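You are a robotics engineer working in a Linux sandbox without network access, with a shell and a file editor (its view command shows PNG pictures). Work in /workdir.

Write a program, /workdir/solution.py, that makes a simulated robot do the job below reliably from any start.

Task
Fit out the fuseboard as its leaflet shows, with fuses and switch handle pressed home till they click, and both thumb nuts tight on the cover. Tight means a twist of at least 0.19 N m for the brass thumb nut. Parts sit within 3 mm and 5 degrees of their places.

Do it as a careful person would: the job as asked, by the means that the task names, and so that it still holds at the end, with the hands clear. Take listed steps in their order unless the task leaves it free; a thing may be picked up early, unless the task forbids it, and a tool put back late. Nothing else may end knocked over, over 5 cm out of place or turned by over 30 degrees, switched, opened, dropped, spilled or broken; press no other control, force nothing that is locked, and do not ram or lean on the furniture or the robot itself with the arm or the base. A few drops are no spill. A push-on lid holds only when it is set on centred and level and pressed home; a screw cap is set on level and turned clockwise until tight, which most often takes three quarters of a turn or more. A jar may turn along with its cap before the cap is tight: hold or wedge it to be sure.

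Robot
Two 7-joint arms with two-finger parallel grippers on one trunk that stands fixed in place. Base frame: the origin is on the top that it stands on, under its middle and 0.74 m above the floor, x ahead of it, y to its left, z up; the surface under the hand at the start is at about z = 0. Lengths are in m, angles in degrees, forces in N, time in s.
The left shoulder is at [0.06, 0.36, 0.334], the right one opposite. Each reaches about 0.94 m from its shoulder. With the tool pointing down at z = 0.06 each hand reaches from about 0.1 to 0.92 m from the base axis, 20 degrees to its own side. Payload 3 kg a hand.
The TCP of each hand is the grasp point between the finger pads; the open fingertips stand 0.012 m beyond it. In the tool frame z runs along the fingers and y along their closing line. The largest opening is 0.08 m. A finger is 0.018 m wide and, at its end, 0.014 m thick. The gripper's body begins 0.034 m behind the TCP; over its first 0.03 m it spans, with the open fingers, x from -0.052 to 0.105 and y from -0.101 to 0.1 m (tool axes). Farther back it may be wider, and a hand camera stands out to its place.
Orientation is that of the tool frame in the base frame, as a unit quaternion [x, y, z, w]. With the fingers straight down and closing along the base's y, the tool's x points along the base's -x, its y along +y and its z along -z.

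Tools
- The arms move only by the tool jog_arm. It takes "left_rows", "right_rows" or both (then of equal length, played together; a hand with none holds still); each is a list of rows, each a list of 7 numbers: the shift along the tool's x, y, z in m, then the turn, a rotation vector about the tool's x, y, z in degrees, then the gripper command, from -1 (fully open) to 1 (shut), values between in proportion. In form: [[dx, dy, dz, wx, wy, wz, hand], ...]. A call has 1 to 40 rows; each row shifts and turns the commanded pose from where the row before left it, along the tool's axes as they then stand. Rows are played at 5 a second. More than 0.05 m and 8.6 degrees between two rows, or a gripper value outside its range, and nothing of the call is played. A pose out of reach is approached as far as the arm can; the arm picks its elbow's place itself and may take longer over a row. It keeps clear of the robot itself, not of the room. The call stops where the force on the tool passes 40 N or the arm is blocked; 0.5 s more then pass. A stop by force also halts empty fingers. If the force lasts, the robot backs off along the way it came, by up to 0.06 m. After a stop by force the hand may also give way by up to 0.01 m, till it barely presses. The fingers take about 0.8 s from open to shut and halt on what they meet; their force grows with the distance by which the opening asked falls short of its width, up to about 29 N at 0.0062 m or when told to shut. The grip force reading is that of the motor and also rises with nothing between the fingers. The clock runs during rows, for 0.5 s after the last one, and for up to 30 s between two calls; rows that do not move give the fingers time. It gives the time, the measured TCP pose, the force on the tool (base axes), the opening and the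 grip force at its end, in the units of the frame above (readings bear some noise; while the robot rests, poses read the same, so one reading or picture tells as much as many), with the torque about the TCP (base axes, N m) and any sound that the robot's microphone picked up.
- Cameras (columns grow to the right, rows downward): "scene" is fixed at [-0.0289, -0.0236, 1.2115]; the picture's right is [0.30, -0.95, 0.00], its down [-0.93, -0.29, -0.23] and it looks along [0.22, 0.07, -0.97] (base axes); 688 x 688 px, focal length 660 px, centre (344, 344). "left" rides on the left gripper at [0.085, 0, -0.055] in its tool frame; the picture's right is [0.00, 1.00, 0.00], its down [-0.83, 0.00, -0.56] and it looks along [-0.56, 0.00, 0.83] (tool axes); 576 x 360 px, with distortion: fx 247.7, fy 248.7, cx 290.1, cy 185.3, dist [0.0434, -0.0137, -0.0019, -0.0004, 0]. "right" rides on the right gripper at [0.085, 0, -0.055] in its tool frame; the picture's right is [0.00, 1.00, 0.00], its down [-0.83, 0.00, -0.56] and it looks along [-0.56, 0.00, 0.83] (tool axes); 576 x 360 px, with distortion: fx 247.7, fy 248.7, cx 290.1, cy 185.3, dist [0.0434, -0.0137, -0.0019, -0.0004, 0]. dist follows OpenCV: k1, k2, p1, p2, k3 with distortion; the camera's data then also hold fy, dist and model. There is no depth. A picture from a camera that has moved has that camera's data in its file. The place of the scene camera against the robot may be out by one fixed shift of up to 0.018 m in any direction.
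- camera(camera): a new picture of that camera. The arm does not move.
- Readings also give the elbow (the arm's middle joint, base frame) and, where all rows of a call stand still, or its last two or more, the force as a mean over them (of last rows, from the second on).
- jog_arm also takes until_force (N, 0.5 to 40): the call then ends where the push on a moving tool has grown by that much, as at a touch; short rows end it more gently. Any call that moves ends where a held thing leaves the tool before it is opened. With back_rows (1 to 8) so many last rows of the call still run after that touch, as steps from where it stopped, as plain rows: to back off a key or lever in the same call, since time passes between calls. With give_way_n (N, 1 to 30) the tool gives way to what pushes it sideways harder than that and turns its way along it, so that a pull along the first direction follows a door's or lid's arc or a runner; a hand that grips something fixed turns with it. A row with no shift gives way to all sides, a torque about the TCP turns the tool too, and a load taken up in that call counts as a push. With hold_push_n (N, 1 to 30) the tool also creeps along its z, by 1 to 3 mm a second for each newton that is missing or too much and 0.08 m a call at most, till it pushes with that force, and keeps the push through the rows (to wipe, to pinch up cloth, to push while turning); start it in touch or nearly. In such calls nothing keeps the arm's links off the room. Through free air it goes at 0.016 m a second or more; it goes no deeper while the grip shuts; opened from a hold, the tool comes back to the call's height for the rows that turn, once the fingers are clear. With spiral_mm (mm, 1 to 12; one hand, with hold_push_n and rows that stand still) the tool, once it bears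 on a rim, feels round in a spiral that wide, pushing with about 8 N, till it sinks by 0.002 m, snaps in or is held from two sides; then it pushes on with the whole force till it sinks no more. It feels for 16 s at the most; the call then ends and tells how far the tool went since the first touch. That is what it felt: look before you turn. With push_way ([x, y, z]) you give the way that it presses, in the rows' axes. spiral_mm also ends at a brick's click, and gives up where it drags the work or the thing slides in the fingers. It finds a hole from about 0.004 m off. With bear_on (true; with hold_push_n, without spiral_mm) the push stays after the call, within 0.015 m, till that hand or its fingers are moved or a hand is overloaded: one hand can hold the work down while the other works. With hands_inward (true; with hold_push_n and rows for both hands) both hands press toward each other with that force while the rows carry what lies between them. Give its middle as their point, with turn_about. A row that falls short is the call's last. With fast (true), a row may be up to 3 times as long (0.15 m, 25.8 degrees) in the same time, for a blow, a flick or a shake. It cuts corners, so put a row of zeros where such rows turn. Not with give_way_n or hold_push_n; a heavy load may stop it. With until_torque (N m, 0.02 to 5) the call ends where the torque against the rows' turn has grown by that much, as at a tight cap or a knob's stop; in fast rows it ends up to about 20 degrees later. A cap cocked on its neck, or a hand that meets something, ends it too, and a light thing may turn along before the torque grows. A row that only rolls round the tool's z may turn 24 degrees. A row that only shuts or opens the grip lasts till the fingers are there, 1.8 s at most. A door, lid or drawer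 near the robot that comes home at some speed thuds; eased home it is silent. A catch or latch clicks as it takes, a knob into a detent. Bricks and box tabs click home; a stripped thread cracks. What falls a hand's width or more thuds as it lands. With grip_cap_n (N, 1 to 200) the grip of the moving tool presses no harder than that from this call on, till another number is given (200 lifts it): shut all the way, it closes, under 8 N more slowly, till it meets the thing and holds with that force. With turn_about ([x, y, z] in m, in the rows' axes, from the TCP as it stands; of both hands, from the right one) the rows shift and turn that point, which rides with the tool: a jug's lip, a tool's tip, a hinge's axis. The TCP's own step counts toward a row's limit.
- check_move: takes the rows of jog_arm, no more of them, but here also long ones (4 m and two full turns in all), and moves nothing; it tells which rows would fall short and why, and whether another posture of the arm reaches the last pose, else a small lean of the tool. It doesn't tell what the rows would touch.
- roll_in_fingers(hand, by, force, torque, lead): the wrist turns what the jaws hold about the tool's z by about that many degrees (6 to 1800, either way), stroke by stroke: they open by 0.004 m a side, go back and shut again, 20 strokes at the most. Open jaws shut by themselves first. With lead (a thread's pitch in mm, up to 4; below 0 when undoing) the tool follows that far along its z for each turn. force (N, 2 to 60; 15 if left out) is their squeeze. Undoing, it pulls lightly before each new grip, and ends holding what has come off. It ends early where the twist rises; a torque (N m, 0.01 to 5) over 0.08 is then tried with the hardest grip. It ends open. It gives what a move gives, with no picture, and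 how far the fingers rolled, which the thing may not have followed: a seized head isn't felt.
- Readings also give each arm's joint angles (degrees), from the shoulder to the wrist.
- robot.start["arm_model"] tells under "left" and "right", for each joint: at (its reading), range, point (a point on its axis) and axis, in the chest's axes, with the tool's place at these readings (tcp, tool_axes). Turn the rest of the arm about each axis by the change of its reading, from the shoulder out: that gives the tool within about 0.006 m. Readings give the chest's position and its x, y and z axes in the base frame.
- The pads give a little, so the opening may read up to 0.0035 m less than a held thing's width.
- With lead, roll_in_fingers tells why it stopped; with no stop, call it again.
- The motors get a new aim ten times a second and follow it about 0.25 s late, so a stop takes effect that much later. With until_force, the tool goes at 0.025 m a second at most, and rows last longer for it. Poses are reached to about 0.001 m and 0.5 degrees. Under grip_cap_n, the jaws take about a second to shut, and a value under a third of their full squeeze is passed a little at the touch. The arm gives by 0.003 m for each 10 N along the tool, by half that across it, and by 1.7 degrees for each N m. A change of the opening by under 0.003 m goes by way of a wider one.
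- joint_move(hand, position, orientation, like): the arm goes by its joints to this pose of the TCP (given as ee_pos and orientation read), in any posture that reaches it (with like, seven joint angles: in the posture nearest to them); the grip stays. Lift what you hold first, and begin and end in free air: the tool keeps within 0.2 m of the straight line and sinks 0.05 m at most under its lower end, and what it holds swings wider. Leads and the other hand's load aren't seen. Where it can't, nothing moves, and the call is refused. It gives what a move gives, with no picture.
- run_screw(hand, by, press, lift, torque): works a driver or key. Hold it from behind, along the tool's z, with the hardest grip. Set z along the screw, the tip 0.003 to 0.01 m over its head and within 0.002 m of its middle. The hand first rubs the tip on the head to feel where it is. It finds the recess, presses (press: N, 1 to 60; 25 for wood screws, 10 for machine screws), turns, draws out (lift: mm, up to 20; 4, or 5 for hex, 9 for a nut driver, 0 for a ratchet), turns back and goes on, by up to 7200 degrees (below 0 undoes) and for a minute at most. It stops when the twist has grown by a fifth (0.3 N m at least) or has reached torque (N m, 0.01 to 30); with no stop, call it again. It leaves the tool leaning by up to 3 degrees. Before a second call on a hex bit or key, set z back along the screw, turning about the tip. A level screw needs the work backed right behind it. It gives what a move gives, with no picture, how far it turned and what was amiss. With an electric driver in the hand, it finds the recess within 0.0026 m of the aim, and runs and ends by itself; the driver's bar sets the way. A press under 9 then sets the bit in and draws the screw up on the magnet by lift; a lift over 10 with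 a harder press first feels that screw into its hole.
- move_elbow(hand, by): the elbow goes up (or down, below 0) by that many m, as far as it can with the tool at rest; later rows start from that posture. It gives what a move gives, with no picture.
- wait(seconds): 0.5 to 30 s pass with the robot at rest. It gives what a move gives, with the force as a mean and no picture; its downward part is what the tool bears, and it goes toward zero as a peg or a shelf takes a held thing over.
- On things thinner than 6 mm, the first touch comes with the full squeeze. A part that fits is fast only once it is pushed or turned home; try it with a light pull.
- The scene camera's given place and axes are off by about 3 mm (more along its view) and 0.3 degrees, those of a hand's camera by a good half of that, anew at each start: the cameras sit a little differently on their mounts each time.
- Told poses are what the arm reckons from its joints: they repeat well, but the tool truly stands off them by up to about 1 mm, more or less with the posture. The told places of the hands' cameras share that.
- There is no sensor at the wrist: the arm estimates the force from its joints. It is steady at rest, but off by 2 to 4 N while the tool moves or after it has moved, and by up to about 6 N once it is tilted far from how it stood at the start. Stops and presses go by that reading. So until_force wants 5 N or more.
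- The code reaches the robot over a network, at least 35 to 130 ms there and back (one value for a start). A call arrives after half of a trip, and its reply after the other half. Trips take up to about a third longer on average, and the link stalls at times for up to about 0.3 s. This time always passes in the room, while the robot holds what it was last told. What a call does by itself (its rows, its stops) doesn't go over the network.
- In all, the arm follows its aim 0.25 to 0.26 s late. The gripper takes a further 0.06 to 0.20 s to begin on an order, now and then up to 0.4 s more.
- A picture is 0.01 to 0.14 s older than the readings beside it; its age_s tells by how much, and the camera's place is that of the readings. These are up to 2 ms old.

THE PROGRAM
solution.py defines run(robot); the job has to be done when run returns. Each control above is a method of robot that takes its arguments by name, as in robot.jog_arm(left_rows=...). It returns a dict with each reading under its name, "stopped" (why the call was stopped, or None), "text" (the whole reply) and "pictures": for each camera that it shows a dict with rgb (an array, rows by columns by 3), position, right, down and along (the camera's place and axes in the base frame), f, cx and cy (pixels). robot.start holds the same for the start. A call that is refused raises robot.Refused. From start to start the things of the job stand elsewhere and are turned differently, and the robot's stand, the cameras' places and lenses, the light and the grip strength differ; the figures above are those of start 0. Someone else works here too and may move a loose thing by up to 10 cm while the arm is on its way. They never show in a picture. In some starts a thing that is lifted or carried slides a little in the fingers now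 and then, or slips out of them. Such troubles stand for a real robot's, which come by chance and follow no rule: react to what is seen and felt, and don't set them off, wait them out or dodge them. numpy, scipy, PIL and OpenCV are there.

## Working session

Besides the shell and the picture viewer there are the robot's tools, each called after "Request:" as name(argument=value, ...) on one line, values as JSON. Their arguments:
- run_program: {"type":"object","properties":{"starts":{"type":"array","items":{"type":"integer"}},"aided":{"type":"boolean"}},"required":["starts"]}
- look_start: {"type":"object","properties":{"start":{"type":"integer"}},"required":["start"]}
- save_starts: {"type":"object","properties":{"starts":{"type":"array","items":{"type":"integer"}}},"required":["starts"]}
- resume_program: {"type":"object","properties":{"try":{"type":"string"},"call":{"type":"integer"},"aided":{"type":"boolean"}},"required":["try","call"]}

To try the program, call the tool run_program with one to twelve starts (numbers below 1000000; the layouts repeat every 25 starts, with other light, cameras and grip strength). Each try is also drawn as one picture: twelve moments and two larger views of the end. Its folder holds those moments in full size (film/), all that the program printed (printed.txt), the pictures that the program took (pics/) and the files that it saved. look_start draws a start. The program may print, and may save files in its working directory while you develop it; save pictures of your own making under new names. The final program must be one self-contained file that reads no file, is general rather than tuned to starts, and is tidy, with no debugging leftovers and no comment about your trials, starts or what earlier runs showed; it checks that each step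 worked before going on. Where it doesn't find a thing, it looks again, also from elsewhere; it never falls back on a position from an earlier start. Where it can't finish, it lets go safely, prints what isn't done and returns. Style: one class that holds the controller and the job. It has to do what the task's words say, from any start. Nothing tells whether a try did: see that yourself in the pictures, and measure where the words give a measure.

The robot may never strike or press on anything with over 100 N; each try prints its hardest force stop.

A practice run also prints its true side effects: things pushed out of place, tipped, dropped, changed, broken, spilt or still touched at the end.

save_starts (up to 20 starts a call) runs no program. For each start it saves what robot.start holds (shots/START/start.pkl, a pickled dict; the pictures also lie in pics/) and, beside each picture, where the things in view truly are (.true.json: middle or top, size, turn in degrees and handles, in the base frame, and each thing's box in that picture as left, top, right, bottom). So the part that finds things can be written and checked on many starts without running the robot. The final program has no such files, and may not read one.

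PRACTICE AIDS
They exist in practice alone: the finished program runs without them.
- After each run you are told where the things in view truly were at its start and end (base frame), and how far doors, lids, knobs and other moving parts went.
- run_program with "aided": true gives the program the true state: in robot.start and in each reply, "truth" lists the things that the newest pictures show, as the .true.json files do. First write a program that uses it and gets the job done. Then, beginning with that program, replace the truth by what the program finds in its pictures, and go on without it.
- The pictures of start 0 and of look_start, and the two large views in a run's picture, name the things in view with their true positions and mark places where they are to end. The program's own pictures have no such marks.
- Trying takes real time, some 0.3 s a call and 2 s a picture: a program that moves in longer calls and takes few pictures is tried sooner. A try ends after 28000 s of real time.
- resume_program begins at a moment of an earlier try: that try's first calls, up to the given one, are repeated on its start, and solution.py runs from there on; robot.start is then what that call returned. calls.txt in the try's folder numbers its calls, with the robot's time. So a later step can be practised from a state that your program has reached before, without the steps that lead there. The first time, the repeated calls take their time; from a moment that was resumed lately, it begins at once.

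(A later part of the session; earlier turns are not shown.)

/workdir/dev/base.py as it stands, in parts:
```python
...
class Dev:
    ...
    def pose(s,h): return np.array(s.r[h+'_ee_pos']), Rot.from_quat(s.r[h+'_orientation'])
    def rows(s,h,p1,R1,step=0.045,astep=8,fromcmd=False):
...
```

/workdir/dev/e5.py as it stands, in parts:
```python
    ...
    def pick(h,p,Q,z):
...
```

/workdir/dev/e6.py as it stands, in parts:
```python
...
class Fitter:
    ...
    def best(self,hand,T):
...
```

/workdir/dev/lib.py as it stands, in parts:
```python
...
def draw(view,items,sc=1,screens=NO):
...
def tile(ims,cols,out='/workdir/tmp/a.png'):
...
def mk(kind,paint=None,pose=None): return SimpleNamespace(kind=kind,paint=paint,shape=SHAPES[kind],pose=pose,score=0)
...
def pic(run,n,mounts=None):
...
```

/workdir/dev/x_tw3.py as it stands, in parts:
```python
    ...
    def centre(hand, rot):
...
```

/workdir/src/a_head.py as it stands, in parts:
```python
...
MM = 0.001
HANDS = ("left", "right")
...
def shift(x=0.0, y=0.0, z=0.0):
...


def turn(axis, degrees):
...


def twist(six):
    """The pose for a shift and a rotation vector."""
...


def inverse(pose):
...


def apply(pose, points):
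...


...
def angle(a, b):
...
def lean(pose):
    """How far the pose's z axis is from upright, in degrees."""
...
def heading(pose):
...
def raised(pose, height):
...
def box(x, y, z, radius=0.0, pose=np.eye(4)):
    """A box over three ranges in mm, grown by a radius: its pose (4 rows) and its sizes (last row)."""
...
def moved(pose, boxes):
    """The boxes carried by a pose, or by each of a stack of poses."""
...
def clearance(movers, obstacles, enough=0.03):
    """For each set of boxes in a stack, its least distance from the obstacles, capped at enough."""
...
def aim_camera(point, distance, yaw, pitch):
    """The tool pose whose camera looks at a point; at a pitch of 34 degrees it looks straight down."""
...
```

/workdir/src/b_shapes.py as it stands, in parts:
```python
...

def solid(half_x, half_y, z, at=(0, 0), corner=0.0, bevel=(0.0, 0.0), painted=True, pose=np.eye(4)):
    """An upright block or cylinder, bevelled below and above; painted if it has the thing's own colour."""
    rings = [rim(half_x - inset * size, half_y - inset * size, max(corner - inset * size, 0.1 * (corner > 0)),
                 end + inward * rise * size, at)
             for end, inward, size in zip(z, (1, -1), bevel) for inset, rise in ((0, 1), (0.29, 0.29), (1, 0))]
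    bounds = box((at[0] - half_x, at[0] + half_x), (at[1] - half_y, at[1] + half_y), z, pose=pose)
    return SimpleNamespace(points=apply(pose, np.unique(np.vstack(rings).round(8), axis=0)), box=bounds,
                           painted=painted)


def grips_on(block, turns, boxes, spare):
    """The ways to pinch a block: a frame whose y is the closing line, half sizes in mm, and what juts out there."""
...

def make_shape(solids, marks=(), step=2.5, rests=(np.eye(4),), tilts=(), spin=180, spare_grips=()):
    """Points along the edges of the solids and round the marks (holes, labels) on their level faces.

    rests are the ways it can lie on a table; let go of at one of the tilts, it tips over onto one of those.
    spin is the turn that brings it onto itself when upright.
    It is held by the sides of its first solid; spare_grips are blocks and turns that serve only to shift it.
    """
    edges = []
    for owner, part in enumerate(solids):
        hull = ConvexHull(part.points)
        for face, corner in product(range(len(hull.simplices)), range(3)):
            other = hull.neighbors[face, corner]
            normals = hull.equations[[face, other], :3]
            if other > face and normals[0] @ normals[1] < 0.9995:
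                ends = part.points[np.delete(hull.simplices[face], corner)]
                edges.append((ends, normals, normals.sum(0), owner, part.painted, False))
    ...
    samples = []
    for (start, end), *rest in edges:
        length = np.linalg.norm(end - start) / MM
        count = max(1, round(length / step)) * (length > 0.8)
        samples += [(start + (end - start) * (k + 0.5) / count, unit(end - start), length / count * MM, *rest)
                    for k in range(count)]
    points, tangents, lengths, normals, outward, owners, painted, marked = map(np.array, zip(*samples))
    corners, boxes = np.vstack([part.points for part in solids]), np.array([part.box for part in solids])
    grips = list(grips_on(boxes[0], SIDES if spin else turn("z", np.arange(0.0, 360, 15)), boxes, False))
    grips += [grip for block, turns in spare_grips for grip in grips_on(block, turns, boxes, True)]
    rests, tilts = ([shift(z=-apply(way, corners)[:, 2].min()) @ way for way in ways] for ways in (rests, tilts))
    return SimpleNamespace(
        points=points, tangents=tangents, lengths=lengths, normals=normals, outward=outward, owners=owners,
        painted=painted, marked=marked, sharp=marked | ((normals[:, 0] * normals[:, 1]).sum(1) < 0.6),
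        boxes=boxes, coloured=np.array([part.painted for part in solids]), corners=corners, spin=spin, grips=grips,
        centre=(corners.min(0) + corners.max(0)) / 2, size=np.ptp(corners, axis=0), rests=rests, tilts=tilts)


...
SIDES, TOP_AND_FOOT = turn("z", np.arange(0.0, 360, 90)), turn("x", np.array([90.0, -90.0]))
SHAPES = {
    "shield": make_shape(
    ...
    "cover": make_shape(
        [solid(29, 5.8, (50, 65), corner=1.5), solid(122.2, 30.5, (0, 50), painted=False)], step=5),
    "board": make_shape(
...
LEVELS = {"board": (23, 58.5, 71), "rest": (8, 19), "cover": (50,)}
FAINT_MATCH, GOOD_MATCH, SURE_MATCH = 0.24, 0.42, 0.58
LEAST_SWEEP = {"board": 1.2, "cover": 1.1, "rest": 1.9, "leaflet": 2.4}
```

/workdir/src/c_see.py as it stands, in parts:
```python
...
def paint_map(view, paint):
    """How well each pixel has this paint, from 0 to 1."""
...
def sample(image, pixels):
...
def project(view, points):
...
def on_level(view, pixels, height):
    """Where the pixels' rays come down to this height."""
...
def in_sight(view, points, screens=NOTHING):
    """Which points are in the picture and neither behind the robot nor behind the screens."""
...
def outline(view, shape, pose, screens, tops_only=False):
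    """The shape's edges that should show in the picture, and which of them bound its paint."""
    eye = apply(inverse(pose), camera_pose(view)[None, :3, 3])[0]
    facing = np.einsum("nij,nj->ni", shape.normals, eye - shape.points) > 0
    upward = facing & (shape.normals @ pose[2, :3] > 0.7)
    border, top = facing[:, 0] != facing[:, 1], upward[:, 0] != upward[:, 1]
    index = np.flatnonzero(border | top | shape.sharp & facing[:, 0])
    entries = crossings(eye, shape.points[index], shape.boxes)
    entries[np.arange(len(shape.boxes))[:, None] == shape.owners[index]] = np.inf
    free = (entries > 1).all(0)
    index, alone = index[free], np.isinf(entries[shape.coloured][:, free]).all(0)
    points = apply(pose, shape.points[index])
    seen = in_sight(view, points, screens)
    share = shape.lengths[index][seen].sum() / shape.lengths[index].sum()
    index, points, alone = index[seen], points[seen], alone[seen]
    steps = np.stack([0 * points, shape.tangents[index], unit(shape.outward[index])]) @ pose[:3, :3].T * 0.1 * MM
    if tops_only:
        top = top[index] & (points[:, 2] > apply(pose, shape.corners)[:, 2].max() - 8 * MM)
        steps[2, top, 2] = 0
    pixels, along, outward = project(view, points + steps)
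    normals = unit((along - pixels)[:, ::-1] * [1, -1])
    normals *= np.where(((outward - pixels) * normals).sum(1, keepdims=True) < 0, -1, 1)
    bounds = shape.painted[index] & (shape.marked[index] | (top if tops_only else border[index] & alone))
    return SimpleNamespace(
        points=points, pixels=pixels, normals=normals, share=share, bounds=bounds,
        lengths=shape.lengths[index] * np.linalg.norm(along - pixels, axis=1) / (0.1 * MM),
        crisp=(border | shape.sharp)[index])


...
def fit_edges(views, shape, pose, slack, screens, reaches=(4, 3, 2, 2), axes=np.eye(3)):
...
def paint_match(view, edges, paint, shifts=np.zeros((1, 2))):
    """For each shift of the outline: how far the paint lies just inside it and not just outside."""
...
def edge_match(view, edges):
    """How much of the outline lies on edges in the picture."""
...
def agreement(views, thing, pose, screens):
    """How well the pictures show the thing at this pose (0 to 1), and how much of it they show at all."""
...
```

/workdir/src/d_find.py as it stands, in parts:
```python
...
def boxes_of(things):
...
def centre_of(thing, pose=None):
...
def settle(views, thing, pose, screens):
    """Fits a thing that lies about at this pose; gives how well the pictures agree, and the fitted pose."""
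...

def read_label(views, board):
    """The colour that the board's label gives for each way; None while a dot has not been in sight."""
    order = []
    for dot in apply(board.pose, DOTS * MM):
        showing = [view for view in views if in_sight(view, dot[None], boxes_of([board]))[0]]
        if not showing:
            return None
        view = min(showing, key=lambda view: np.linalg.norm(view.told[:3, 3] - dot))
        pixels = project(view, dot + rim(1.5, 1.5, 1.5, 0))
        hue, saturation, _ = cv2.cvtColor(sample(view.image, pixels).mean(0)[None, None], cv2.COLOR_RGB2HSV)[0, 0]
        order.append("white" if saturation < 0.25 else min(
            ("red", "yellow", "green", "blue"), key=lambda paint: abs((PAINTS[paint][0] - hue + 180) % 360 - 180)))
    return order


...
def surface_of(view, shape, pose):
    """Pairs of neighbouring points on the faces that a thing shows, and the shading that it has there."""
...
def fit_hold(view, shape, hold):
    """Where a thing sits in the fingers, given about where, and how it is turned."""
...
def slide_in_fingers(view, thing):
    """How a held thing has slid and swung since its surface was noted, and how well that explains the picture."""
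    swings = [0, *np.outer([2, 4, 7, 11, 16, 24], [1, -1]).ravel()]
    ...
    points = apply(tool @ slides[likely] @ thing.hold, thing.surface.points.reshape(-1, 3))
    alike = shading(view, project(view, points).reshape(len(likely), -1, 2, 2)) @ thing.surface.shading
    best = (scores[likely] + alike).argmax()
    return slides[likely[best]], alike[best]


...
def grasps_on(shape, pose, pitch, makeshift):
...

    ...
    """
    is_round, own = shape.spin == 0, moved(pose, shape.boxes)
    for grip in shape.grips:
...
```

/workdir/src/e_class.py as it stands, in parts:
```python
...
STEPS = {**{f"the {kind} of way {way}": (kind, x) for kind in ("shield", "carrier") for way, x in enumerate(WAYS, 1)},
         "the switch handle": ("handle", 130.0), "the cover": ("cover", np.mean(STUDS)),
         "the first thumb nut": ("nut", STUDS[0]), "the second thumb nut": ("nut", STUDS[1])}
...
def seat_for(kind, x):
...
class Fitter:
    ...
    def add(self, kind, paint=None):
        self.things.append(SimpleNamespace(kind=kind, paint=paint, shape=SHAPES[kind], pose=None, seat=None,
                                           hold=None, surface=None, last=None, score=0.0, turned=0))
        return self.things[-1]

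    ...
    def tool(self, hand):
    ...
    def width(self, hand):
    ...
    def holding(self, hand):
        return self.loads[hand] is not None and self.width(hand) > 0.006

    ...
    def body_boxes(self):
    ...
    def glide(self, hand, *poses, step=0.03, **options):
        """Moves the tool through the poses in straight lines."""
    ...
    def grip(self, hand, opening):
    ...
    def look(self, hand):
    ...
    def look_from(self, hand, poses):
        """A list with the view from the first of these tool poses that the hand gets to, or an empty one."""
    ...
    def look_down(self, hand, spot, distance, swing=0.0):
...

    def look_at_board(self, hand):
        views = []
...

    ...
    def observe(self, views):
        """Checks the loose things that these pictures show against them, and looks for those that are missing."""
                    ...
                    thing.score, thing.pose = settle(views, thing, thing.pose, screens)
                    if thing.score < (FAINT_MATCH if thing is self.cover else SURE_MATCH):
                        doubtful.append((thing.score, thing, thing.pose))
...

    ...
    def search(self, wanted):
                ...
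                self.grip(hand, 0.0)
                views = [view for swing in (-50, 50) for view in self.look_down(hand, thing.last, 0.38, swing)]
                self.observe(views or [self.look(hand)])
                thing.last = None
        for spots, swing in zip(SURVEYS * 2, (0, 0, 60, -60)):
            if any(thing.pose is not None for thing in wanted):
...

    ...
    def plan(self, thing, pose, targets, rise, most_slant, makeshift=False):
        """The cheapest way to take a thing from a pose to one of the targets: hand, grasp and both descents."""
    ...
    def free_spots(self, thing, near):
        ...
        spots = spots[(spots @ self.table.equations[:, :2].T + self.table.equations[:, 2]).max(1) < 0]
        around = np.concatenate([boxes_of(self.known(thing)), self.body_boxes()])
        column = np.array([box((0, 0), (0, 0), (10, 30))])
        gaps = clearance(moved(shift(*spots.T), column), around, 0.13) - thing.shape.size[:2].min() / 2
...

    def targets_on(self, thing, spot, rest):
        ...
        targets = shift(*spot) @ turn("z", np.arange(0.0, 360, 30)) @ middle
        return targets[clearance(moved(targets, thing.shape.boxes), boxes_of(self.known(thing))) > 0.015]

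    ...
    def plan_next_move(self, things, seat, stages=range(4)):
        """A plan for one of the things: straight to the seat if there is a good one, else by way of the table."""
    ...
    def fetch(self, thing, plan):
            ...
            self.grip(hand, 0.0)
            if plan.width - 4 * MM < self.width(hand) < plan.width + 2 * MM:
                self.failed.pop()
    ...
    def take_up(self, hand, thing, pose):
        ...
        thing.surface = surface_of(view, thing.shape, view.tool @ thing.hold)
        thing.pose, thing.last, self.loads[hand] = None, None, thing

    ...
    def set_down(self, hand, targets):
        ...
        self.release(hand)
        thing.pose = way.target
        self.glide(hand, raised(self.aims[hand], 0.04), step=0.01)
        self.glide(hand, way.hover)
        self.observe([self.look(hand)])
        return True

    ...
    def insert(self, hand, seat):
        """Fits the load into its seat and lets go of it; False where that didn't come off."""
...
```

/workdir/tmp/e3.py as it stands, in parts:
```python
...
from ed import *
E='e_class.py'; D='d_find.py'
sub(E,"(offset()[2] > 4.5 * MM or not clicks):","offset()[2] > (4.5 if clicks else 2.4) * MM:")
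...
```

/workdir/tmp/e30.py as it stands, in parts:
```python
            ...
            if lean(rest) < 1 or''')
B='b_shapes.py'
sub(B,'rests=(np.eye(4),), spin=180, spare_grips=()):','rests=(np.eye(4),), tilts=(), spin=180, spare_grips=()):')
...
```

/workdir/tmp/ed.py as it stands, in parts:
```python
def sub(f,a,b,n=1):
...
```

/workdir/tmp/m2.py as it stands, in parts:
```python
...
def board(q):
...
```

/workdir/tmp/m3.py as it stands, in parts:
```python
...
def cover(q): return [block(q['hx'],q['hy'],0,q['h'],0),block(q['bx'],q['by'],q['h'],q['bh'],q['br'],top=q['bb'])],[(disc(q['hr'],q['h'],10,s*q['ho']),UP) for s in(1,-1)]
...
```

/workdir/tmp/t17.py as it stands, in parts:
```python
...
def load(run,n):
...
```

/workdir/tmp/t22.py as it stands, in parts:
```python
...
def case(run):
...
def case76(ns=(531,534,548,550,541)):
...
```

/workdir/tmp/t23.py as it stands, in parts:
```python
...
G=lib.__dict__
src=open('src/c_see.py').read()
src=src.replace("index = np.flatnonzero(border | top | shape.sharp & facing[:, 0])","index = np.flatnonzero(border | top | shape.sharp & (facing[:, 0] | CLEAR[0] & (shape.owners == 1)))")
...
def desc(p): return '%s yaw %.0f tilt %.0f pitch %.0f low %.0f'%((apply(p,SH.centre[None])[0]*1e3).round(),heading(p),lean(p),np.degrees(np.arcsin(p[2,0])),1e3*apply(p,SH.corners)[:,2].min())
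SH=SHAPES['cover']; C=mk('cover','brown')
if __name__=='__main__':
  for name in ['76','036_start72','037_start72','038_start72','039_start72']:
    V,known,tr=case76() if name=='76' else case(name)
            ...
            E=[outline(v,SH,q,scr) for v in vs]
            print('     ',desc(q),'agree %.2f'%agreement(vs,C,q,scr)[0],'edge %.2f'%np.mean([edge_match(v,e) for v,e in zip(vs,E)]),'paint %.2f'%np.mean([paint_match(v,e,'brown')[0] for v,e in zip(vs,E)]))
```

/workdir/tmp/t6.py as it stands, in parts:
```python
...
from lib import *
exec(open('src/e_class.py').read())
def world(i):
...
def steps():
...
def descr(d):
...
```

```bash
cd /workdir; cat > tmp/t24.py <<'E'
import sys; sys.path.insert(0,'tmp')
from t23 import *
TRUE={'036_start72':(96,150),'037_start72':(116,180),'039_start72':(-94,149),'038_start72':(106,0),'76':(-97,90)}
ims=[]
for name in TRUE:
    V,known,tr=case76() if name=='76' else case(name); scr=boxes_of(known); best=None
    for yaw in (0,180):
      for pitch in ((22.,-22.) if '038' in name else (0.,)):
        q=shift(*tr['centre'])@turn('z',TRUE[name][0]+yaw+0.)@turn('y',pitch)@turn('x',TRUE[name][1]+0.)@shift(*-SH.centre)
        a=agreement(V,C,q,scr)[0]
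        if best is None or a>best[0]: best=a,q
    a,q=best; print(name,'agree %.2f'%a,desc(q)); pickle.dump(q,open(f'tmp/cover_{name}.pkl','wb'))
    for v in V:
        e=outline(v,SH,q,scr); k=apply(q,np.array([[x,0,.057] for x in(-.02,-.01,0,.01,.02)])); s=apply(q,np.array([[x,0,.057] for x in(-.05,-.04,.04,.05)]))
        print('   share %.2f edge %.2f paint %.2f'%(e.share,edge_match(v,e),paint_match(v,e,'brown')[0]),'knob',np.median(sample(v.hsv,project(v,k)),0).round(2),'beside',np.median(sample(v.hsv,project(v,s)),0).round(2))
    ims+=[draw(v,[(SH,q)],1,scr) for v in (V[0],V[1],V[-1])]
tile(ims[3:12],3)
E
export OMP_NUM_THREADS=1 OPENBLAS_NUM_THREADS=1; python tmp/t24.py 2>&1 | sed 's/  */ /g'
```

```text
036_start72 agree 0.28 [ 203. -370. 31.] yaw 96 tilt 150 pitch 0 low -0
 share 0.81 edge 0.11 paint 0.22 knob [27.24 0.24 0.66] beside [33.28 0.28 0.82]
 share 0.71 edge 0.30 paint 0.12 knob [26.95 0.24 0.6 ] beside [32.58 0.27 0.72]
 share 0.86 edge 0.35 paint 0.51 knob [28.12 0.2 0.56] beside [31.3 0.25 0.7 ]
 share 0.77 edge 0.30 paint 0.32 knob [27.69 0.23 0.58] beside [31.66 0.26 0.7 ]
037_start72 agree 0.32 [ 115. -176. 33.] yaw -64 tilt 180 pitch 0 low 1
 share 0.96 edge 0.29 paint 0.27 knob [20.39 0.21 0.83] beside [24.29 0.12 1.46]
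 share 0.86 edge 0.32 paint 0.49 knob [21.38 0.24 0.63] beside [34.03 0.18 0.83]
 share 0.95 edge 0.22 paint 0.62 knob [20.07 0.25 0.64] beside [34.39 0.19 0.84]
 share 0.97 edge 0.28 paint 0.14 knob [12.62 0.09 1.94] beside [33.52 0.18 0.97]
 share 0.67 edge 0.32 paint 0.34 knob [27.49 0.25 0.57] beside [33.68 0.29 0.72]
 share 1.00 edge 0.45 paint 0.27 knob [27.62 0.26 0.69] beside [31.62 0.27 1.12]
039_start72 agree 0.38 [ 126. -142. 31.] yaw 86 tilt 149 pitch 0 low 0
 share 0.77 edge 0.29 paint 0.46 knob [27.83 0.25 0.66] beside [33.65 0.29 0.82]
 share 0.82 edge 0.31 paint 0.49 knob [25.63 0.26 0.63] beside [32.31 0.3 0.74]
 share 1.00 edge 0.29 paint 0.42 knob [26.86 0.26 0.63] beside [32.91 0.29 0.76]
 share 0.99 edge 0.30 paint 0.28 knob [21.62 0.25 0.78] beside [31.78 0.19 0.85]
 share 0.88 edge 0.38 paint 0.61 knob [25.87 0.23 0.73] beside [31.63 0.27 0.88]
 share 0.85 edge 0.29 paint 0.68 knob [21.48 0.25 0.5 ] beside [32.01 0.13 0.84]
 share 1.00 edge 0.34 paint 0.36 knob [27.11 0.25 0.65] beside [32.69 0.28 0.78]
038_start72 agree 0.50 [ 326. -408. 75.] yaw -74 tilt 22 pitch -22 low -1
 share 0.40 edge 0.20 paint 0.46 knob [33.54 0.2 0.83] beside [30.53 0.22 0.82]
 share 0.82 edge 0.42 paint 0.84 knob [15.32 0.36 0.54] beside [31.12 0.25 0.84]
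 share 0.95 edge 0.50 paint 0.80 knob [16.77 0.37 0.38] beside [33.55 0.27 0.88]
 share 0.53 edge 0.39 paint 0.00 knob [16.61 0.06 0.34] beside [172.25 0.05 0.54]
76 agree 0.24 [402. 118. 31.] yaw -97 tilt 90 pitch 0 low 0
 share 0.95 edge 0.16 paint 0.29 knob [17.52 0.36 0.55] beside [107.43 0.02 0.57]
 share 1.00 edge 0.23 paint 0.23 knob [16.86 0.34 0.57] beside [104.11 0.03 0.59]
 share 0.79 edge 0.22 paint 0.44 knob [16.65 0.39 0.53] beside [164.32 0.02 0.66]
 share 1.00 edge 0.32 paint 0.40 knob [16.59 0.39 0.54] beside [149.99 0.02 0.69]
 share 1.00 edge 0.07 paint 0.13 knob [24.27 0.23 0.69] beside [26.86 0.2 0.68]
```

View /workdir/tmp/a.png

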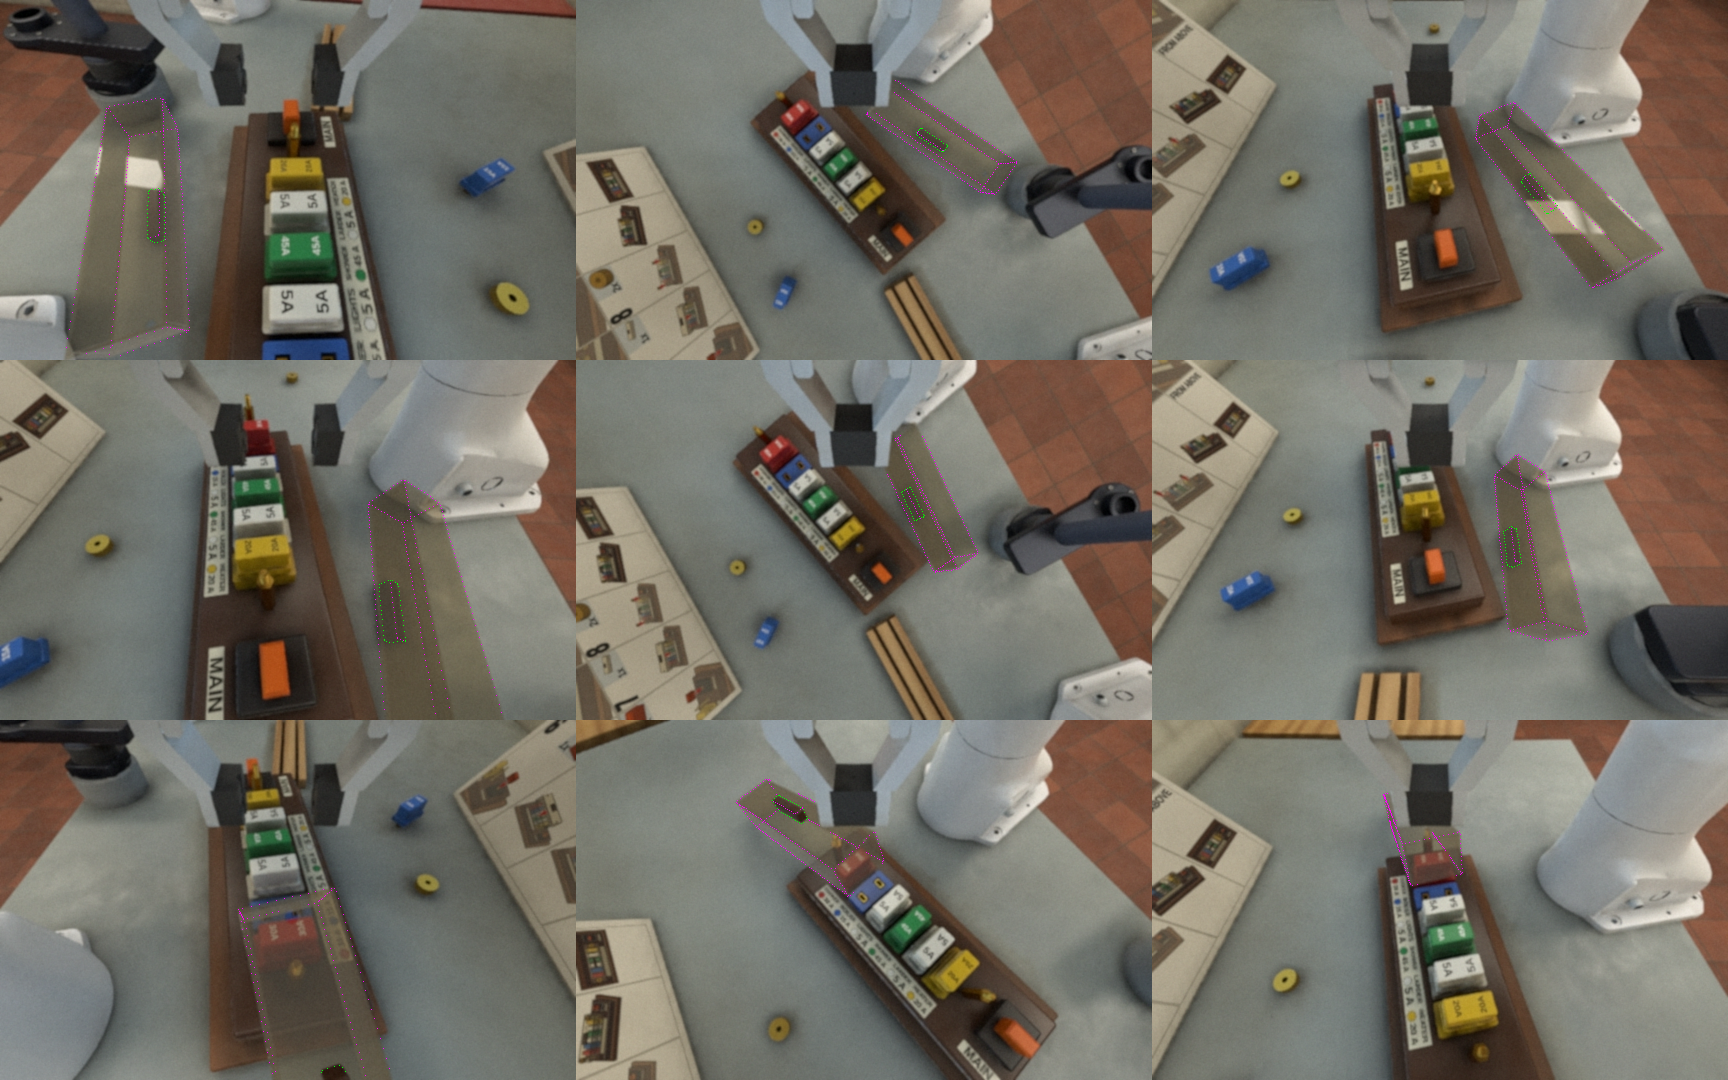

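```bash
cd /workdir; cat > tmp/t25.py <<'E'
import sys; sys.path.insert(0,'tmp')
from t23 import *
def fallen_poses(views, shape, near, screens, seed=0):
    rng, maps, body = np.random.default_rng(seed), [], shape.boxes[1]
    for view in views:
        pixels = np.mgrid[0:view.extent[1] + 1:2, 0:view.extent[0] + 1:2][::-1].reshape(2, -1).T
        bare = in_sight(view, on_level(view, pixels, 0.0), screens).reshape(view.extent[::-1] // 2 + 1)
        smoky, brown, table = (paint_map(view, paint)[::2, ::2] for paint in ("smoky", "brown", "table"))
        maps.append((bare * (np.maximum(smoky, brown) - table), brown * bare))
    faces = np.repeat(np.vstack([np.eye(3), -np.eye(3)]), [4, 24, 28] * 2, 0)
    knob = np.array([(x, 0, 57.5) for x in (-24, -12, 0, 12, 24, -36, 36)]) * MM - body[:3, 3]
    rolls = np.repeat(np.arange(0.0, 181, 22.5), 800)
    swarms = (shift(*rng.normal((*near[:2], 0.03), (0.1, 0.1, 0.01), (len(rolls), 3)).T) @ turn("z", rng.uniform(0, 360, len(rolls)))
              @ turn("y", rng.normal(0, 10, len(rolls))) @ turn("x", rolls)).reshape(9, -1, 4, 4)
    for spread in np.geomspace(1, 0.07, 32):
        points = np.where(faces != 0, faces, rng.uniform(-1, 1, faces.shape)) * body[4, :3]
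        low = apply(swarms, shape.corners - body[:3, 3])[..., 2].min(-1)
        swarms, scores = raised(swarms, np.maximum(-low, 0)), -2 * np.maximum(low, 0)
        for view, (tint, brown) in zip(views, maps):
            eye = view.told[None, :3, 3]
            rays = apply(inverse(swarms), eye) - points
            shares = abs((rays * faces).sum(-1)) / np.linalg.norm(rays, axis=-1) ** 3 * np.sum((eye[0] - (*near[:2], 0)) ** 2)
            scores += 2 * (shares * sample(tint, project(view, apply(swarms, points)) / 2)).mean(-1) / len(views)
            scores += sample(brown, project(view, apply(swarms, knob)) / 2) @ ([0.06] * 5 + [-0.15] * 2) / len(views)
        order = np.argsort(-scores)[:, :20]
        best = swarms[np.arange(9)[:, None], order]
        noise = rng.normal(0, spread, (9 * 120, 6)) * [0.025, 0.015, 0.015, 0.12, 0.12, 0.15]
        swarms = np.concatenate([best, best.repeat(6, 1) @ twist(noise).reshape(9, -1, 4, 4)], 1)
    return scores.max(1), best[:, 0] @ inverse(body[:4])
def err(p,q): return '%.0fmm %.0fdeg'%(1e3*np.linalg.norm(apply(p,SH.centre[None])-apply(q,SH.centre[None])),min(angle(p,q),angle(p@turn('z',180.),q)))
if __name__=='__main__':
  for name in sys.argv[1:]:
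    V,known,tr=case76() if name=='76' else case(name)
    if name=='76': known+=[mk('leaflet',None,shift(.644,0)@turn('z',-90.))]
    near=np.array([.45,.1]) if name=='76' else V[0].ck.cover.last; scr=boxes_of(known); T=pickle.load(open(f'tmp/cover_{name}.pkl','rb'))
    for vs in ([V[:2],V[::2]] if name=='76' else [V[1:3],V[-3:],V[1:]]):
        t=time.time(); S,Ps=fallen_poses(vs,SH,near,scr); t=time.time()-t; rows=[]
        for s,p in zip(S,Ps):
            q=fit_edges(vs,SH,p,[5,5,5,5,5,5],scr,(5,4,3,2,2)); rows.append((agreement(vs,C,q,scr)[0],s,err(p,T),err(q,T)))
        rows.sort(key=lambda r:-r[0]-r[1])
        print(name[:3],len(vs),'%.0fs'%t,' | '.join('a%.2f s%.2f %s -> %s'%r for r in rows[:4]))
E
export OMP_NUM_THREADS=1 OPENBLAS_NUM_THREADS=1; nproc; for n in 76 036_start72 037_start72 038_start72 039_start72; do python tmp/t25.py $n > tmp/o_$n.txt 2>&1 & done; wait; cat tmp/o_*.txt
```

```text
1
036 2 8s a0.35 s1.12 3mm 10deg -> 1mm 1deg | a0.35 s1.11 3mm 5deg -> 1mm 1deg | a0.35 s1.10 5mm 11deg -> 1mm 1deg | a0.28 s1.08 5mm 16deg -> 8mm 11deg
036 3 11s a0.34 s1.04 4mm 7deg -> 1mm 1deg | a0.13 s1.09 6mm 63deg -> 6mm 64deg | a0.10 s1.09 7mm 56deg -> 3mm 55deg | a0.10 s1.09 6mm 56deg -> 3mm 56deg
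036 3 10s a0.34 s1.04 4mm 7deg -> 1mm 1deg | a0.13 s1.09 6mm 63deg -> 6mm 64deg | a0.10 s1.09 7mm 56deg -> 3mm 55deg | a0.10 s1.09 6mm 56deg -> 3mm 56deg
037 2 9s a0.37 s1.37 4mm 8deg -> 7mm 2deg | a0.37 s1.31 4mm 7deg -> 7mm 2deg | a0.22 s1.32 17mm 141deg -> 23mm 144deg | a0.22 s1.32 20mm 141deg -> 23mm 144deg
037 3 10s a0.29 s0.85 4mm 4deg -> 1mm 1deg | a0.29 s0.84 2mm 5deg -> 1mm 1deg | a0.16 s0.80 14mm 111deg -> 12mm 109deg | a0.12 s0.81 12mm 99deg -> 10mm 102deg
037 5 13s a0.31 s1.05 2mm 3deg -> 1mm 1deg | a0.31 s1.04 2mm 2deg -> 1mm 1deg | a0.31 s1.01 2mm 7deg -> 1mm 1deg | a0.09 s0.92 6mm 99deg -> 11mm 102deg
038 2 9s a0.10 s1.01 1mm 12deg -> 11mm 16deg | a0.08 s1.02 2mm 12deg -> 9mm 16deg | a0.11 s0.96 4mm 14deg -> 9mm 16deg | a0.22 s0.75 9mm 88deg -> 3mm 83deg
038 3 9s a0.50 s0.71 3mm 11deg -> 0mm 0deg | a0.08 s0.73 2mm 13deg -> 5mm 15deg | a0.07 s0.66 2mm 12deg -> 9mm 16deg | a0.09 s0.56 14mm 93deg -> 13mm 96deg
038 3 11s a0.50 s0.71 3mm 11deg -> 0mm 0deg | a0.08 s0.73 2mm 13deg -> 5mm 15deg | a0.07 s0.66 2mm 12deg -> 9mm 16deg | a0.09 s0.56 14mm 93deg -> 13mm 96deg
039 2 8s a0.33 s1.55 4mm 13deg -> 2mm 5deg | a0.34 s1.54 11mm 17deg -> 2mm 5deg | a0.33 s1.54 5mm 15deg -> 2mm 5deg | a0.39 s1.47 5mm 4deg -> 1mm 2deg
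039 3 11s a0.44 s1.07 3mm 3deg -> 0mm 1deg | a0.44 s1.07 2mm 2deg -> 0mm 1deg | a0.44 s1.07 2mm 2deg -> 0mm 1deg | a0.19 s0.96 7mm 55deg -> 8mm 62deg
039 6 15s a0.39 s1.32 2mm 2deg -> 1mm 2deg | a0.39 s1.32 1mm 2deg -> 1mm 1deg | a0.39 s1.32 1mm 4deg -> 1mm 1deg | a0.39 s1.31 2mm 4deg -> 1mm 1deg
76 2 4s a0.25 s1.29 4mm 8deg -> 2mm 7deg | a0.19 s1.34 3mm 5deg -> 13mm 15deg | a0.11 s1.33 33mm 67deg -> 33mm 65deg | a0.10 s1.31 22mm 61deg -> 28mm 63deg
76 3 7s a0.28 s1.13 6mm 4deg -> 3mm 1deg | a0.23 s1.11 5mm 9deg -> 3mm 5deg | a0.18 s1.07 14mm 52deg -> 14mm 54deg | a0.15 s1.04 12mm 45deg -> 13mm 44deg
```

```bash
cd /workdir; cat > tmp/e40.py <<'E'
import sys; sys.path.insert(0,'tmp')
from ed import *
B='b_shapes.py'
sub(B,'''def solid(half_x, half_y, z, at=(0, 0), corner=0.0, bevel=(0.0, 0.0), painted=True, pose=np.eye(4)):''',
'''def solid(half_x, half_y, z, at=(0, 0), corner=0.0, bevel=(0.0, 0.0), painted=True, clear=False, pose=np.eye(4)):''')
sub(B,'''                           painted=painted)''','''                           painted=painted, clear=clear)''')
sub(B,'''spin=180, spare_grips=()):''','''spin=180, spare_grips=(), walls=()):''')
sub(B,'''serve only to shift it.
''','''serve only to shift it.
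    Where it is hollow, walls are the boxes that the fingers have to keep clear of.
''')
sub(B,'''    grips = list(grips_on(boxes[0], SIDES if spin else turn("z", np.arange(0.0, 360, 15)), boxes, False))
    grips += [grip for block, turns in spare_grips for grip in grips_on(block, turns, boxes, True)]
''','''    walls = np.array([boxes[0], *walls]) if walls else boxes
    grips = list(grips_on(boxes[0], SIDES if spin else turn("z", np.arange(0.0, 360, 15)), walls, False))
    grips += [grip for block, turns in spare_grips for grip in grips_on(block, turns, walls, True)]
''')
sub(B,'''        centre=(corners.min(0)''','''        clear=np.array([part.clear for part in solids]), walls=walls,
        centre=(corners.min(0)''')
sub(B,'''SHAPES = {''','''COVER_ENDS = [box((side * 120.2, side * 122.2), (-30.5, 30.5), (0, 50)) for side in (1, -1)]
COVER_SIDES = [box((-122.2, 122.2), (side * 28.5, side * 30.5), (0, 50)) for side in (1, -1)]
SHAPES = {''')
sub(B,'''solid(122.2, 30.5, (0, 50), painted=False)], step=5),''','''solid(122.2, 30.5, (0, 50), painted=False, clear=True)], step=5,
        rests=turn("x", np.array([0.0, 90, 149, 180])),
        walls=COVER_ENDS + COVER_SIDES + [box((-122.2, 122.2), (-30.5, 30.5), (48, 50))],
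        spare_grips=[(end, SIDES[1::2]) for end in COVER_ENDS] + [(box((-20, 20), (-30.5, 30.5), (0, 50)), SIDES[::2])]
        + [(box((-20, 20), (side * 20.5, side * 30.5), (0, 50)), TOP_AND_FOOT) for side in (1, -1)]),''')
C='c_see.py'
sub(C,'''shape.sharp & facing[:, 0])''','''shape.sharp & (facing[:, 0] | shape.clear[shape.owners]))''')
sub(C,'''    free = (entries > 1).all(0)''','''    free = (entries[~shape.clear] > 1).all(0)''')
D='d_find.py'
sub(D,'''own = shape.spin == 0, moved(pose, shape.boxes)''','''own = shape.spin == 0, moved(pose, shape.walls)''')
sub(D,'''.reshape(len(likely), -1, 2, 2)) @''','''.reshape(len(likely), len(thing.surface.points), 2, 2)) @''')
E
python tmp/e40.py; cat > tmp/t26.py <<'E'
import sys; sys.path.insert(0,'dev')
from lib import *
SH=SHAPES['cover']; old=SimpleNamespace(**vars(SH)); old.clear=SH.clear&False
import re
for run in sorted(glob.glob('runs/02[1378]_start*')):
    run=run[5:]; L=open(f'runs/{run}/log.txt').read()
    if '> install cover' not in L or '< insert' not in L.split('> install cover')[1]: continue
    part=L.split('> install cover')[1].split('< install')[0]; ns=[int(n) for n in re.findall(r'#(\d+) camera',part)]
    if len(ns)!=6: print(run,'skip',len(ns)); continue
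    try: V=[pic(run,n) for n in ns]
    except Exception as e: print(run,'err',e); continue
    ck=V[0].ck; c=ck.cover; scr=np.concatenate([moved(t.pose,SHAPES[t.kind].boxes) for t in ck.things if t.pose is not None and t is not c]); out=[]; res=[]
    for sh in (old,SH):
        t=mk('cover','brown'); t.shape=sh; p=c.pose; sc=[]
        for v in V[:2]: s,p=settle([v],t,p,scr); sc.append(s)
        t.hold=fit_hold(V[2],sh,inverse(V[2].tool)@p@np.eye(4)); t.surface=surface_of(V[2],sh,V[2].tool@t.hold); sl=[]
        for v in V[3:5]:
            d,s=slide_in_fingers(v,t); sl.append('%.0f/%.0f'%(np.linalg.norm(d[:3,3])*1e3,lean(d)))
            if not np.allclose(d,np.eye(4)): t.hold=fit_hold(v,sh,d@t.hold)
        seat=ck.board.pose@shift(-.03,0,.0585); s5=agreement([V[5]],t,fit_edges([V[5]],sh,seat,[1.5]*6,scr,(5,4,3,2,2)),scr)[0]
        res.append((p,t.hold)); out.append('%.2f %.2f %s seat %.2f'%(*sc,' '.join(sl),s5))
    print(run,' | '.join(out),'dpose',((res[0][0]-res[1][0])[:3,3]*1e3).round(1),'%.2f'%angle(res[0][0],res[1][0]),'dhold',((res[0][1]-res[1][1])[:3,3]*1e3).round(1),flush=True)
E
export OMP_NUM_THREADS=1 OPENBLAS_NUM_THREADS=1; python tmp/t26.py
```

```text
021_start1 0.56 0.51 0/0 0/0 seat 0.76 | 0.41 0.39 0/0 0/0 seat 0.63 dpose [-0.1 -0.2  0. ] 0.00 dhold [-0.  0. -0.]
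023_start0 0.70 0.58 0/0 0/0 seat 0.73 | 0.51 0.45 0/0 0/0 seat 0.73 dpose [ 0. -0.  0.] 0.01 dhold [-0.  0.  0.]
023_start20 0.72 0.52 0/0 0/0 seat 0.72 | 0.52 0.40 0/0 0/0 seat 0.58 dpose [-0. -0.  0.] 0.02 dhold [-0.1 -0.  -0. ]
023_start5 skip 7
023_start9 0.51 0.48 1/0 0/0 seat 0.73 | 0.37 0.37 1/0 0/0 seat 0.73 dpose [ 0.   0.1 -0. ] 0.03 dhold [-0.1 -0.  -0. ]
027_start27 0.60 0.54 0/0 0/0 seat 0.85 | 0.43 0.40 0/0 0/0 seat 0.85 dpose [ 0. -0.  0.] 0.01 dhold [ 0.  0. -0.]
027_start29 0.71 0.61 0/0 0/0 seat 0.75 | 0.50 0.47 0/0 0/0 seat 0.75 dpose [ 0. -0. -0.] 0.01 dhold [ 0. -0. -0.]
027_start33 0.66 0.61 0/0 0/0 seat 0.83 | 0.47 0.46 0/0 0/0 seat 0.73 dpose [-0.  0.  0.] 0.01 dhold [-0.  0.  0.]
027_start38 0.60 0.58 0/0 0/0 seat 0.90 | 0.45 0.45 0/0 0/0 seat 0.90 dpose [-0.  0. -0.] 0.01 dhold [-0.  0.  0.]
027_start42 0.56 0.53 0/0 0/0 seat 0.84 | 0.40 0.40 0/0 0/0 seat 0.70 dpose [0.  0.1 0. ] 0.00 dhold [-0. -0.  0.]
028_start51 0.58 0.56 0/0 0/0 seat 0.86 | 0.41 0.42 0/0 0/0 seat 0.86 dpose [ 0.  0. -0.] 0.01 dhold [-0.  0.  0.]
028_start53 0.55 0.53 0/0 0/0 seat 0.83 | 0.41 0.40 0/0 0/0 seat 0.71 dpose [-0. -0.  0.] 0.02 dhold [ 0. -0. -0.]
028_start66 0.52 0.57 0/0 1/0 seat 0.85 | 0.40 0.43 0/0 1/0 seat 0.59 dpose [-0.1  0.1 -0. ] 0.00 dhold [ 0. -0. -0.]
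028_start69 0.58 0.57 0/0 0/0 seat 0.87 | 0.40 0.43 0/0 0/0 seat 0.87 dpose [ 0.  0. -0.] 0.00 dhold [-0. -0.  0.]
028_start72 0.62 0.55 0/0 0/0 seat 0.76 | 0.45 0.42 0/0 0/0 seat 0.75 dpose [-0. -0.  0.] 0.02 dhold [-0. -0.  0.]
```

```bash
cd /workdir; cat > tmp/e41.py <<'E'
import sys; sys.path.insert(0,'tmp')
from ed import *
D='d_find.py'; E='e_class.py'; B='b_shapes.py'
sub(D,'''def read_label(''','''def fallen_poses(views, shape, near, screens):
    """Poses in which the cover may lie, one for each of several rolls about its length.

    Swarms of poses close in on those that take in the most smoky paint and the least bare table, with the knob on
    brown paint. Pixels in which the screens hide the table count for nothing.
    """
    rng, body, maps = np.random.default_rng(0), shape.boxes[1], []
    for view in views:
        pixels = np.mgrid[0:view.extent[1] + 1:2, 0:view.extent[0] + 1:2][::-1].reshape(2, -1).T
        bare = in_sight(view, on_level(view, pixels, 0.0), screens).reshape(view.extent[::-1] // 2 + 1)
        smoky, brown, table = (paint_map(view, paint)[::2, ::2] * bare for paint in ("smoky", "brown", "table"))
        maps.append((np.maximum(smoky, brown) - table, brown))
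    faces = np.repeat(np.vstack([np.eye(3), -np.eye(3)]), [4, 24, 28] * 2, 0)
    knob = np.array([(x, 0, 57.5) for x in (-24, -12, 0, 12, 24, -36, 36)]) * MM - body[:3, 3]
    rolls, count = turn("x", np.arange(0.0, 181, 22.5))[:, None], 7200
    swarms = (shift(*rng.normal((*near[:2], 0.03), (0.1, 0.1, 0.01), (count, 3)).T)
              @ turn("z", rng.uniform(0, 360, count)) @ turn("y", rng.normal(0, 10, count)))
    swarms = swarms.reshape(len(rolls), -1, 4, 4) @ rolls
    for spread in np.geomspace(1, 0.07, 32):
        points = np.where(faces != 0, faces, rng.uniform(-1, 1, faces.shape)) * body[4, :3]
        low = apply(swarms, shape.corners - body[:3, 3])[..., 2].min(-1)
        swarms, scores = raised(swarms, np.maximum(-low, 0)), -2 * len(views) * np.maximum(low, 0)
        for view, (tint, brown) in zip(views, maps):
            rays = apply(inverse(swarms), view.told[None, :3, 3]) - points
            areas = abs((rays * faces).sum(-1)) / np.linalg.norm(rays, axis=-1) ** 3
            scores += 0.25 * (areas * sample(tint, project(view, apply(swarms, points)) / 2)).mean(-1)
            scores += sample(brown, project(view, apply(swarms, knob)) / 2) @ ([0.06] * 5 + [-0.15] * 2)
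        best = swarms[np.arange(len(rolls))[:, None], np.argsort(-scores)[:, :20]]
        scatter = rng.normal(0, spread, (120, 6)) * [0.025, 0.015, 0.015, 0.12, 0.12, 0.15]
        swarms = np.concatenate([best, best.repeat(6, 1) @ twist(scatter)], 1)
    return best[:, 0] @ inverse(body[:4])


def find_cover(views, cover, hunches, known):
    """Gives the cover the pose that the pictures bear out best, lying on the table or leaning on something."""
    shape, screens, found = cover.shape, boxes_of(known), []
    for pose in [*hunches, *fallen_poses(views, shape, cover.last, screens)]:
        for roll in (0.0, -12.0, 12.0):
            rolled = pose @ shift(*shape.centre) @ turn("x", roll) @ shift(*-shape.centre)
            fitted = fit_edges(views, shape, rolled, [5] * 6, screens, (5, 4, 3, 2, 2))
            found.append((agreement(views, cover, fitted, screens)[0], fitted))
    best = max(found, key=lambda entry: entry[0])[1]
    for rest, about in product(shape.rests, (0, 180)):
        pose = shift(*centre_of(cover, best)[:2]) @ turn("z", heading(best) + about)
        pose = settle(views, cover, pose @ shift(*-centre_of(cover, rest)[:2]) @ rest, screens)[1]
        found.append((1.15 * agreement(views, cover, pose, screens)[0], pose))
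    cover.score, pose = max(found, key=lambda entry: entry[0])
    cover.pose = pose if cover.score > COVER_MATCH else None


def read_label(''')
sub(B,'''FAINT_MATCH, GOOD_MATCH, SURE_MATCH = 0.24, 0.42, 0.58''','''COVER_MATCH, FAINT_MATCH, GOOD_MATCH, SURE_MATCH = 0.16, 0.24, 0.42, 0.58''')
sub(E,'''(FAINT_MATCH if thing is self.cover else SURE_MATCH)''','''(COVER_MATCH if thing is self.cover else SURE_MATCH)''')
sub(E,'''                views = [view for swing in (-50, 50) for view in self.look_down(hand, thing.last, 0.38, swing)]
                self.observe(views or [self.look(hand)])
                thing.last = None
''','''                if thing is self.cover:
                    seat = self.board.pose @ seat_for(*STEPS["the cover"])
                    find_cover(self.look_from_all_sides(hand, thing.last), thing, [seat, raised(seat, 0.012)],
                               self.known())
                else:
                    views = [view for swing in (-50, 50) for view in self.look_down(hand, thing.last, 0.38, swing)]
                    self.observe(views or [self.look(hand)])
                thing.last = None
''')
sub(E,'''    def look_at_board(''','''    def look_from_all_sides(self, hand, spot):
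        """Slanted views of a spot, by the other hand too where this one can't get round it."""
        views = []
        for hand in (hand, HANDS[hand == "left"]):
            if len(views) < 3:
                self.grip(hand, 0.0)
                for yaw in range(0, 360, 90):
                    views += self.look_from(hand, [aim_camera((*spot[:2], 0.03), 0.37, yaw + aside, pitch)
                                                   for pitch in (5, 18) for aside in (0, 25, -25)])
        return views

    def look_at_board(''')
sub(E,'''        return self.loads[hand] is not None and self.width(hand) > 0.006''','''        return self.loads[hand] is not None and self.width(hand) > min(0.006, self.loads[hand].gripped / 2)''')
sub(E,'''hold=None, surface=None, last=None, score=0.0, turned=0))''','''hold=None, gripped=0.0, surface=None, last=None, score=0.0, turned=0))''')
sub(E,'''            if plan.width - 4 * MM < self.width(hand) < plan.width + 2 * MM:''','''            if max(plan.width - 4 * MM, plan.width / 4) < self.width(hand) < plan.width + 2 * MM:''')
sub(E,'''        thing.pose, thing.last, self.loads[hand] = None, None, thing''','''        thing.pose, thing.last, thing.gripped, self.loads[hand] = None, None, self.width(hand), thing''')
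sub(E,'''        return targets[clearance(moved(targets, thing.shape.boxes), boxes_of(self.known(thing))) > 0.015]''','''        around = np.concatenate([boxes_of(self.known(thing)), self.body_boxes()])
        return targets[clearance(moved(targets, thing.shape.boxes), around) > 0.015]''')
sub(E,'''        thing.pose = way.target
''','''        thing.pose = way.target
        if thing is self.cover:
            self.glide(hand, self.aims[hand] @ shift(z=-0.035), step=0.01)
''')
E
python tmp/e41.py; cat > tmp/t27.py <<'E'
import sys; sys.path.insert(0,'tmp')
from t22 import *
SH=SHAPES['cover']
def err(p,q): return '%.0fmm %.0fdeg'%(1e3*np.linalg.norm(apply(p,SH.centre[None])-apply(q,SH.centre[None])),min(angle(p,q),angle(p@turn('z',180.),q)))
for name in sys.argv[1:]:
    V,known,tr=case76() if name=='76' else case(name)
    if name=='76': known+=[mk('leaflet',None,shift(.644,0)@turn('z',-90.))]
    c=mk('cover','brown'); c.last=np.array([.45,.1]) if name=='76' else V[0].ck.cover.last; T=pickle.load(open(f'tmp/cover_{name}.pkl','rb'))
    seat=known[0].pose@shift(-.03,0,.0585); t=time.time(); find_cover(V[::2] if name=='76' else V[-3:],c,[seat,raised(seat,.012)],known)
    print(name,'%.2f'%c.score,c.pose is not None and (err(c.pose,T),lean(c.pose)),'%.0fs'%(time.time()-t),'hover','%.2f'%settle([V[-1] if name=='76' else V[0]],c,c.pose,boxes_of(known))[0],flush=True)
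E
cat > tmp/t28.py <<'E'
# the cover dropped: planning
import sys; sys.path.insert(0,'tmp')
from t6 import *
rng=np.random.default_rng(int(sys.argv[1]))
for trial in range(int(sys.argv[2])):
    i=int(rng.integers(25)); f=world(i); S=steps(); j=13
    for k,c,seat in S[:j]:
        t=[t for t in f.things if t.kind==k and t.paint==c and t.seat is None][0]; t.seat=seat; t.pose=f.board.pose@seat
    seat=S[j][2]; t=f.cover; r=1+trial%3; first=t.pose
    for _ in range(300):
        u=rng.uniform(); p=shift(*(first[:2,3]*u+(1-u)*f.board.pose[:2,3]+rng.normal(0,.05,2)))@turn('z',heading(f.board.pose)+rng.normal(0,25)+180*rng.integers(2))@t.shape.rests[r]
        if clearance(moved(p,t.shape.boxes),np.concatenate([boxes_of(f.known(t)),f.body_boxes()]))>.001: break
    t.pose=p; s='%2d gap %.0f'%(i,1e3*clearance(moved(p,t.shape.boxes),np.concatenate([boxes_of(f.known(t)),f.body_boxes()]),.1)); t0=time.time()
    for n in range(5):
        d=f.plan_next_move([t],seat)
        if d is None:
            s+=' [(%.2f,%.2f) lean %.0f FAIL]'%(*t.pose[:2,3],lean(t.pose)); pickle.dump((i,j,t.pose),open(f'tmp/fail_{sys.argv[1]}_{trial}.pkl','wb')); s+=f' fail_{sys.argv[1]}_{trial}'; break
        for h in HANDS: f.readings[h+'_joint angles']=np.degrees(d.pick.posture if h==d.hand else f.parked[h])
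        if d.direct: s+=' '+descr(d); break
        s+=' [(%.2f,%.2f) l%.0f: %s l%.0f]'%(*t.pose[:2,3],lean(t.pose),descr(d),lean(d.target)); t.pose=d.target
    else: s+=' LOOP'
    print(s,'%.0fs'%(time.time()-t0),flush=True)
E
export OMP_NUM_THREADS=1 OPENBLAS_NUM_THREADS=1; python tmp/t27.py 76 036_start72 037_start72 038_start72 039_start72; timeout 400 python tmp/t28.py 5 9
```

```text
76 0.31 ('2mm 0deg', np.float64(89.99491376031503)) 4s hover 0.15
036_start72 0.38 ('1mm 1deg', np.float64(148.99773689071802)) 8s hover 0.25
037_start72 0.34 ('1mm 0deg', np.float64(179.99395968757258)) 8s hover 0.26
038_start72 0.53 ('0mm 1deg', np.float64(22.042736299094198)) 8s hover 0.27
039_start72 0.49 ('1mm 0deg', np.float64(148.97402248686328)) 8s hover 0.26
16 gap 26 [(0.46,0.23) l90: l40>50 w58!6 l0] l0 3s
 6 gap 9 [(0.36,0.40) l149: r0>59 w2!4 l90] [(0.34,-0.05) l90: r40>50 w58!5 l0] r0 13s
 4 gap 34 [(0.47,0.20) l180: l28>62 w2!5 l90] [(0.43,0.31) l90: l40>50 w58!5 l0] r0 14s
 1 gap 42 [(0.41,0.17) l90: l28>62 w58!6 l0] r0 2s
17 gap 9 [(0.45,0.20) l149: r0>59 w2!4 l90] [(0.50,-0.16) l90: l40>50 w58!6 l0] l0 15s
24 gap 11 [(0.46,-0.26) l180: r28>62 w2!7 q5=126 l90] [(0.44,0.10) l90: r40>50 w58!5 l0] r0 13s
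16 gap 47 [(0.47,0.23) l90: l28>62 w58!6 l0] l0 1s
 4 gap 14 [(0.43,0.16) l149: l0>59 w2!4 l90] [(0.45,0.29) l90: l40>50 w58!6 l0] r0 10s
 8 gap 34 [(0.48,0.31) l180: l33>57 w2!5 l90] [(0.46,-0.18) l90: l40>50 w58!5 l0] l0 10s
```

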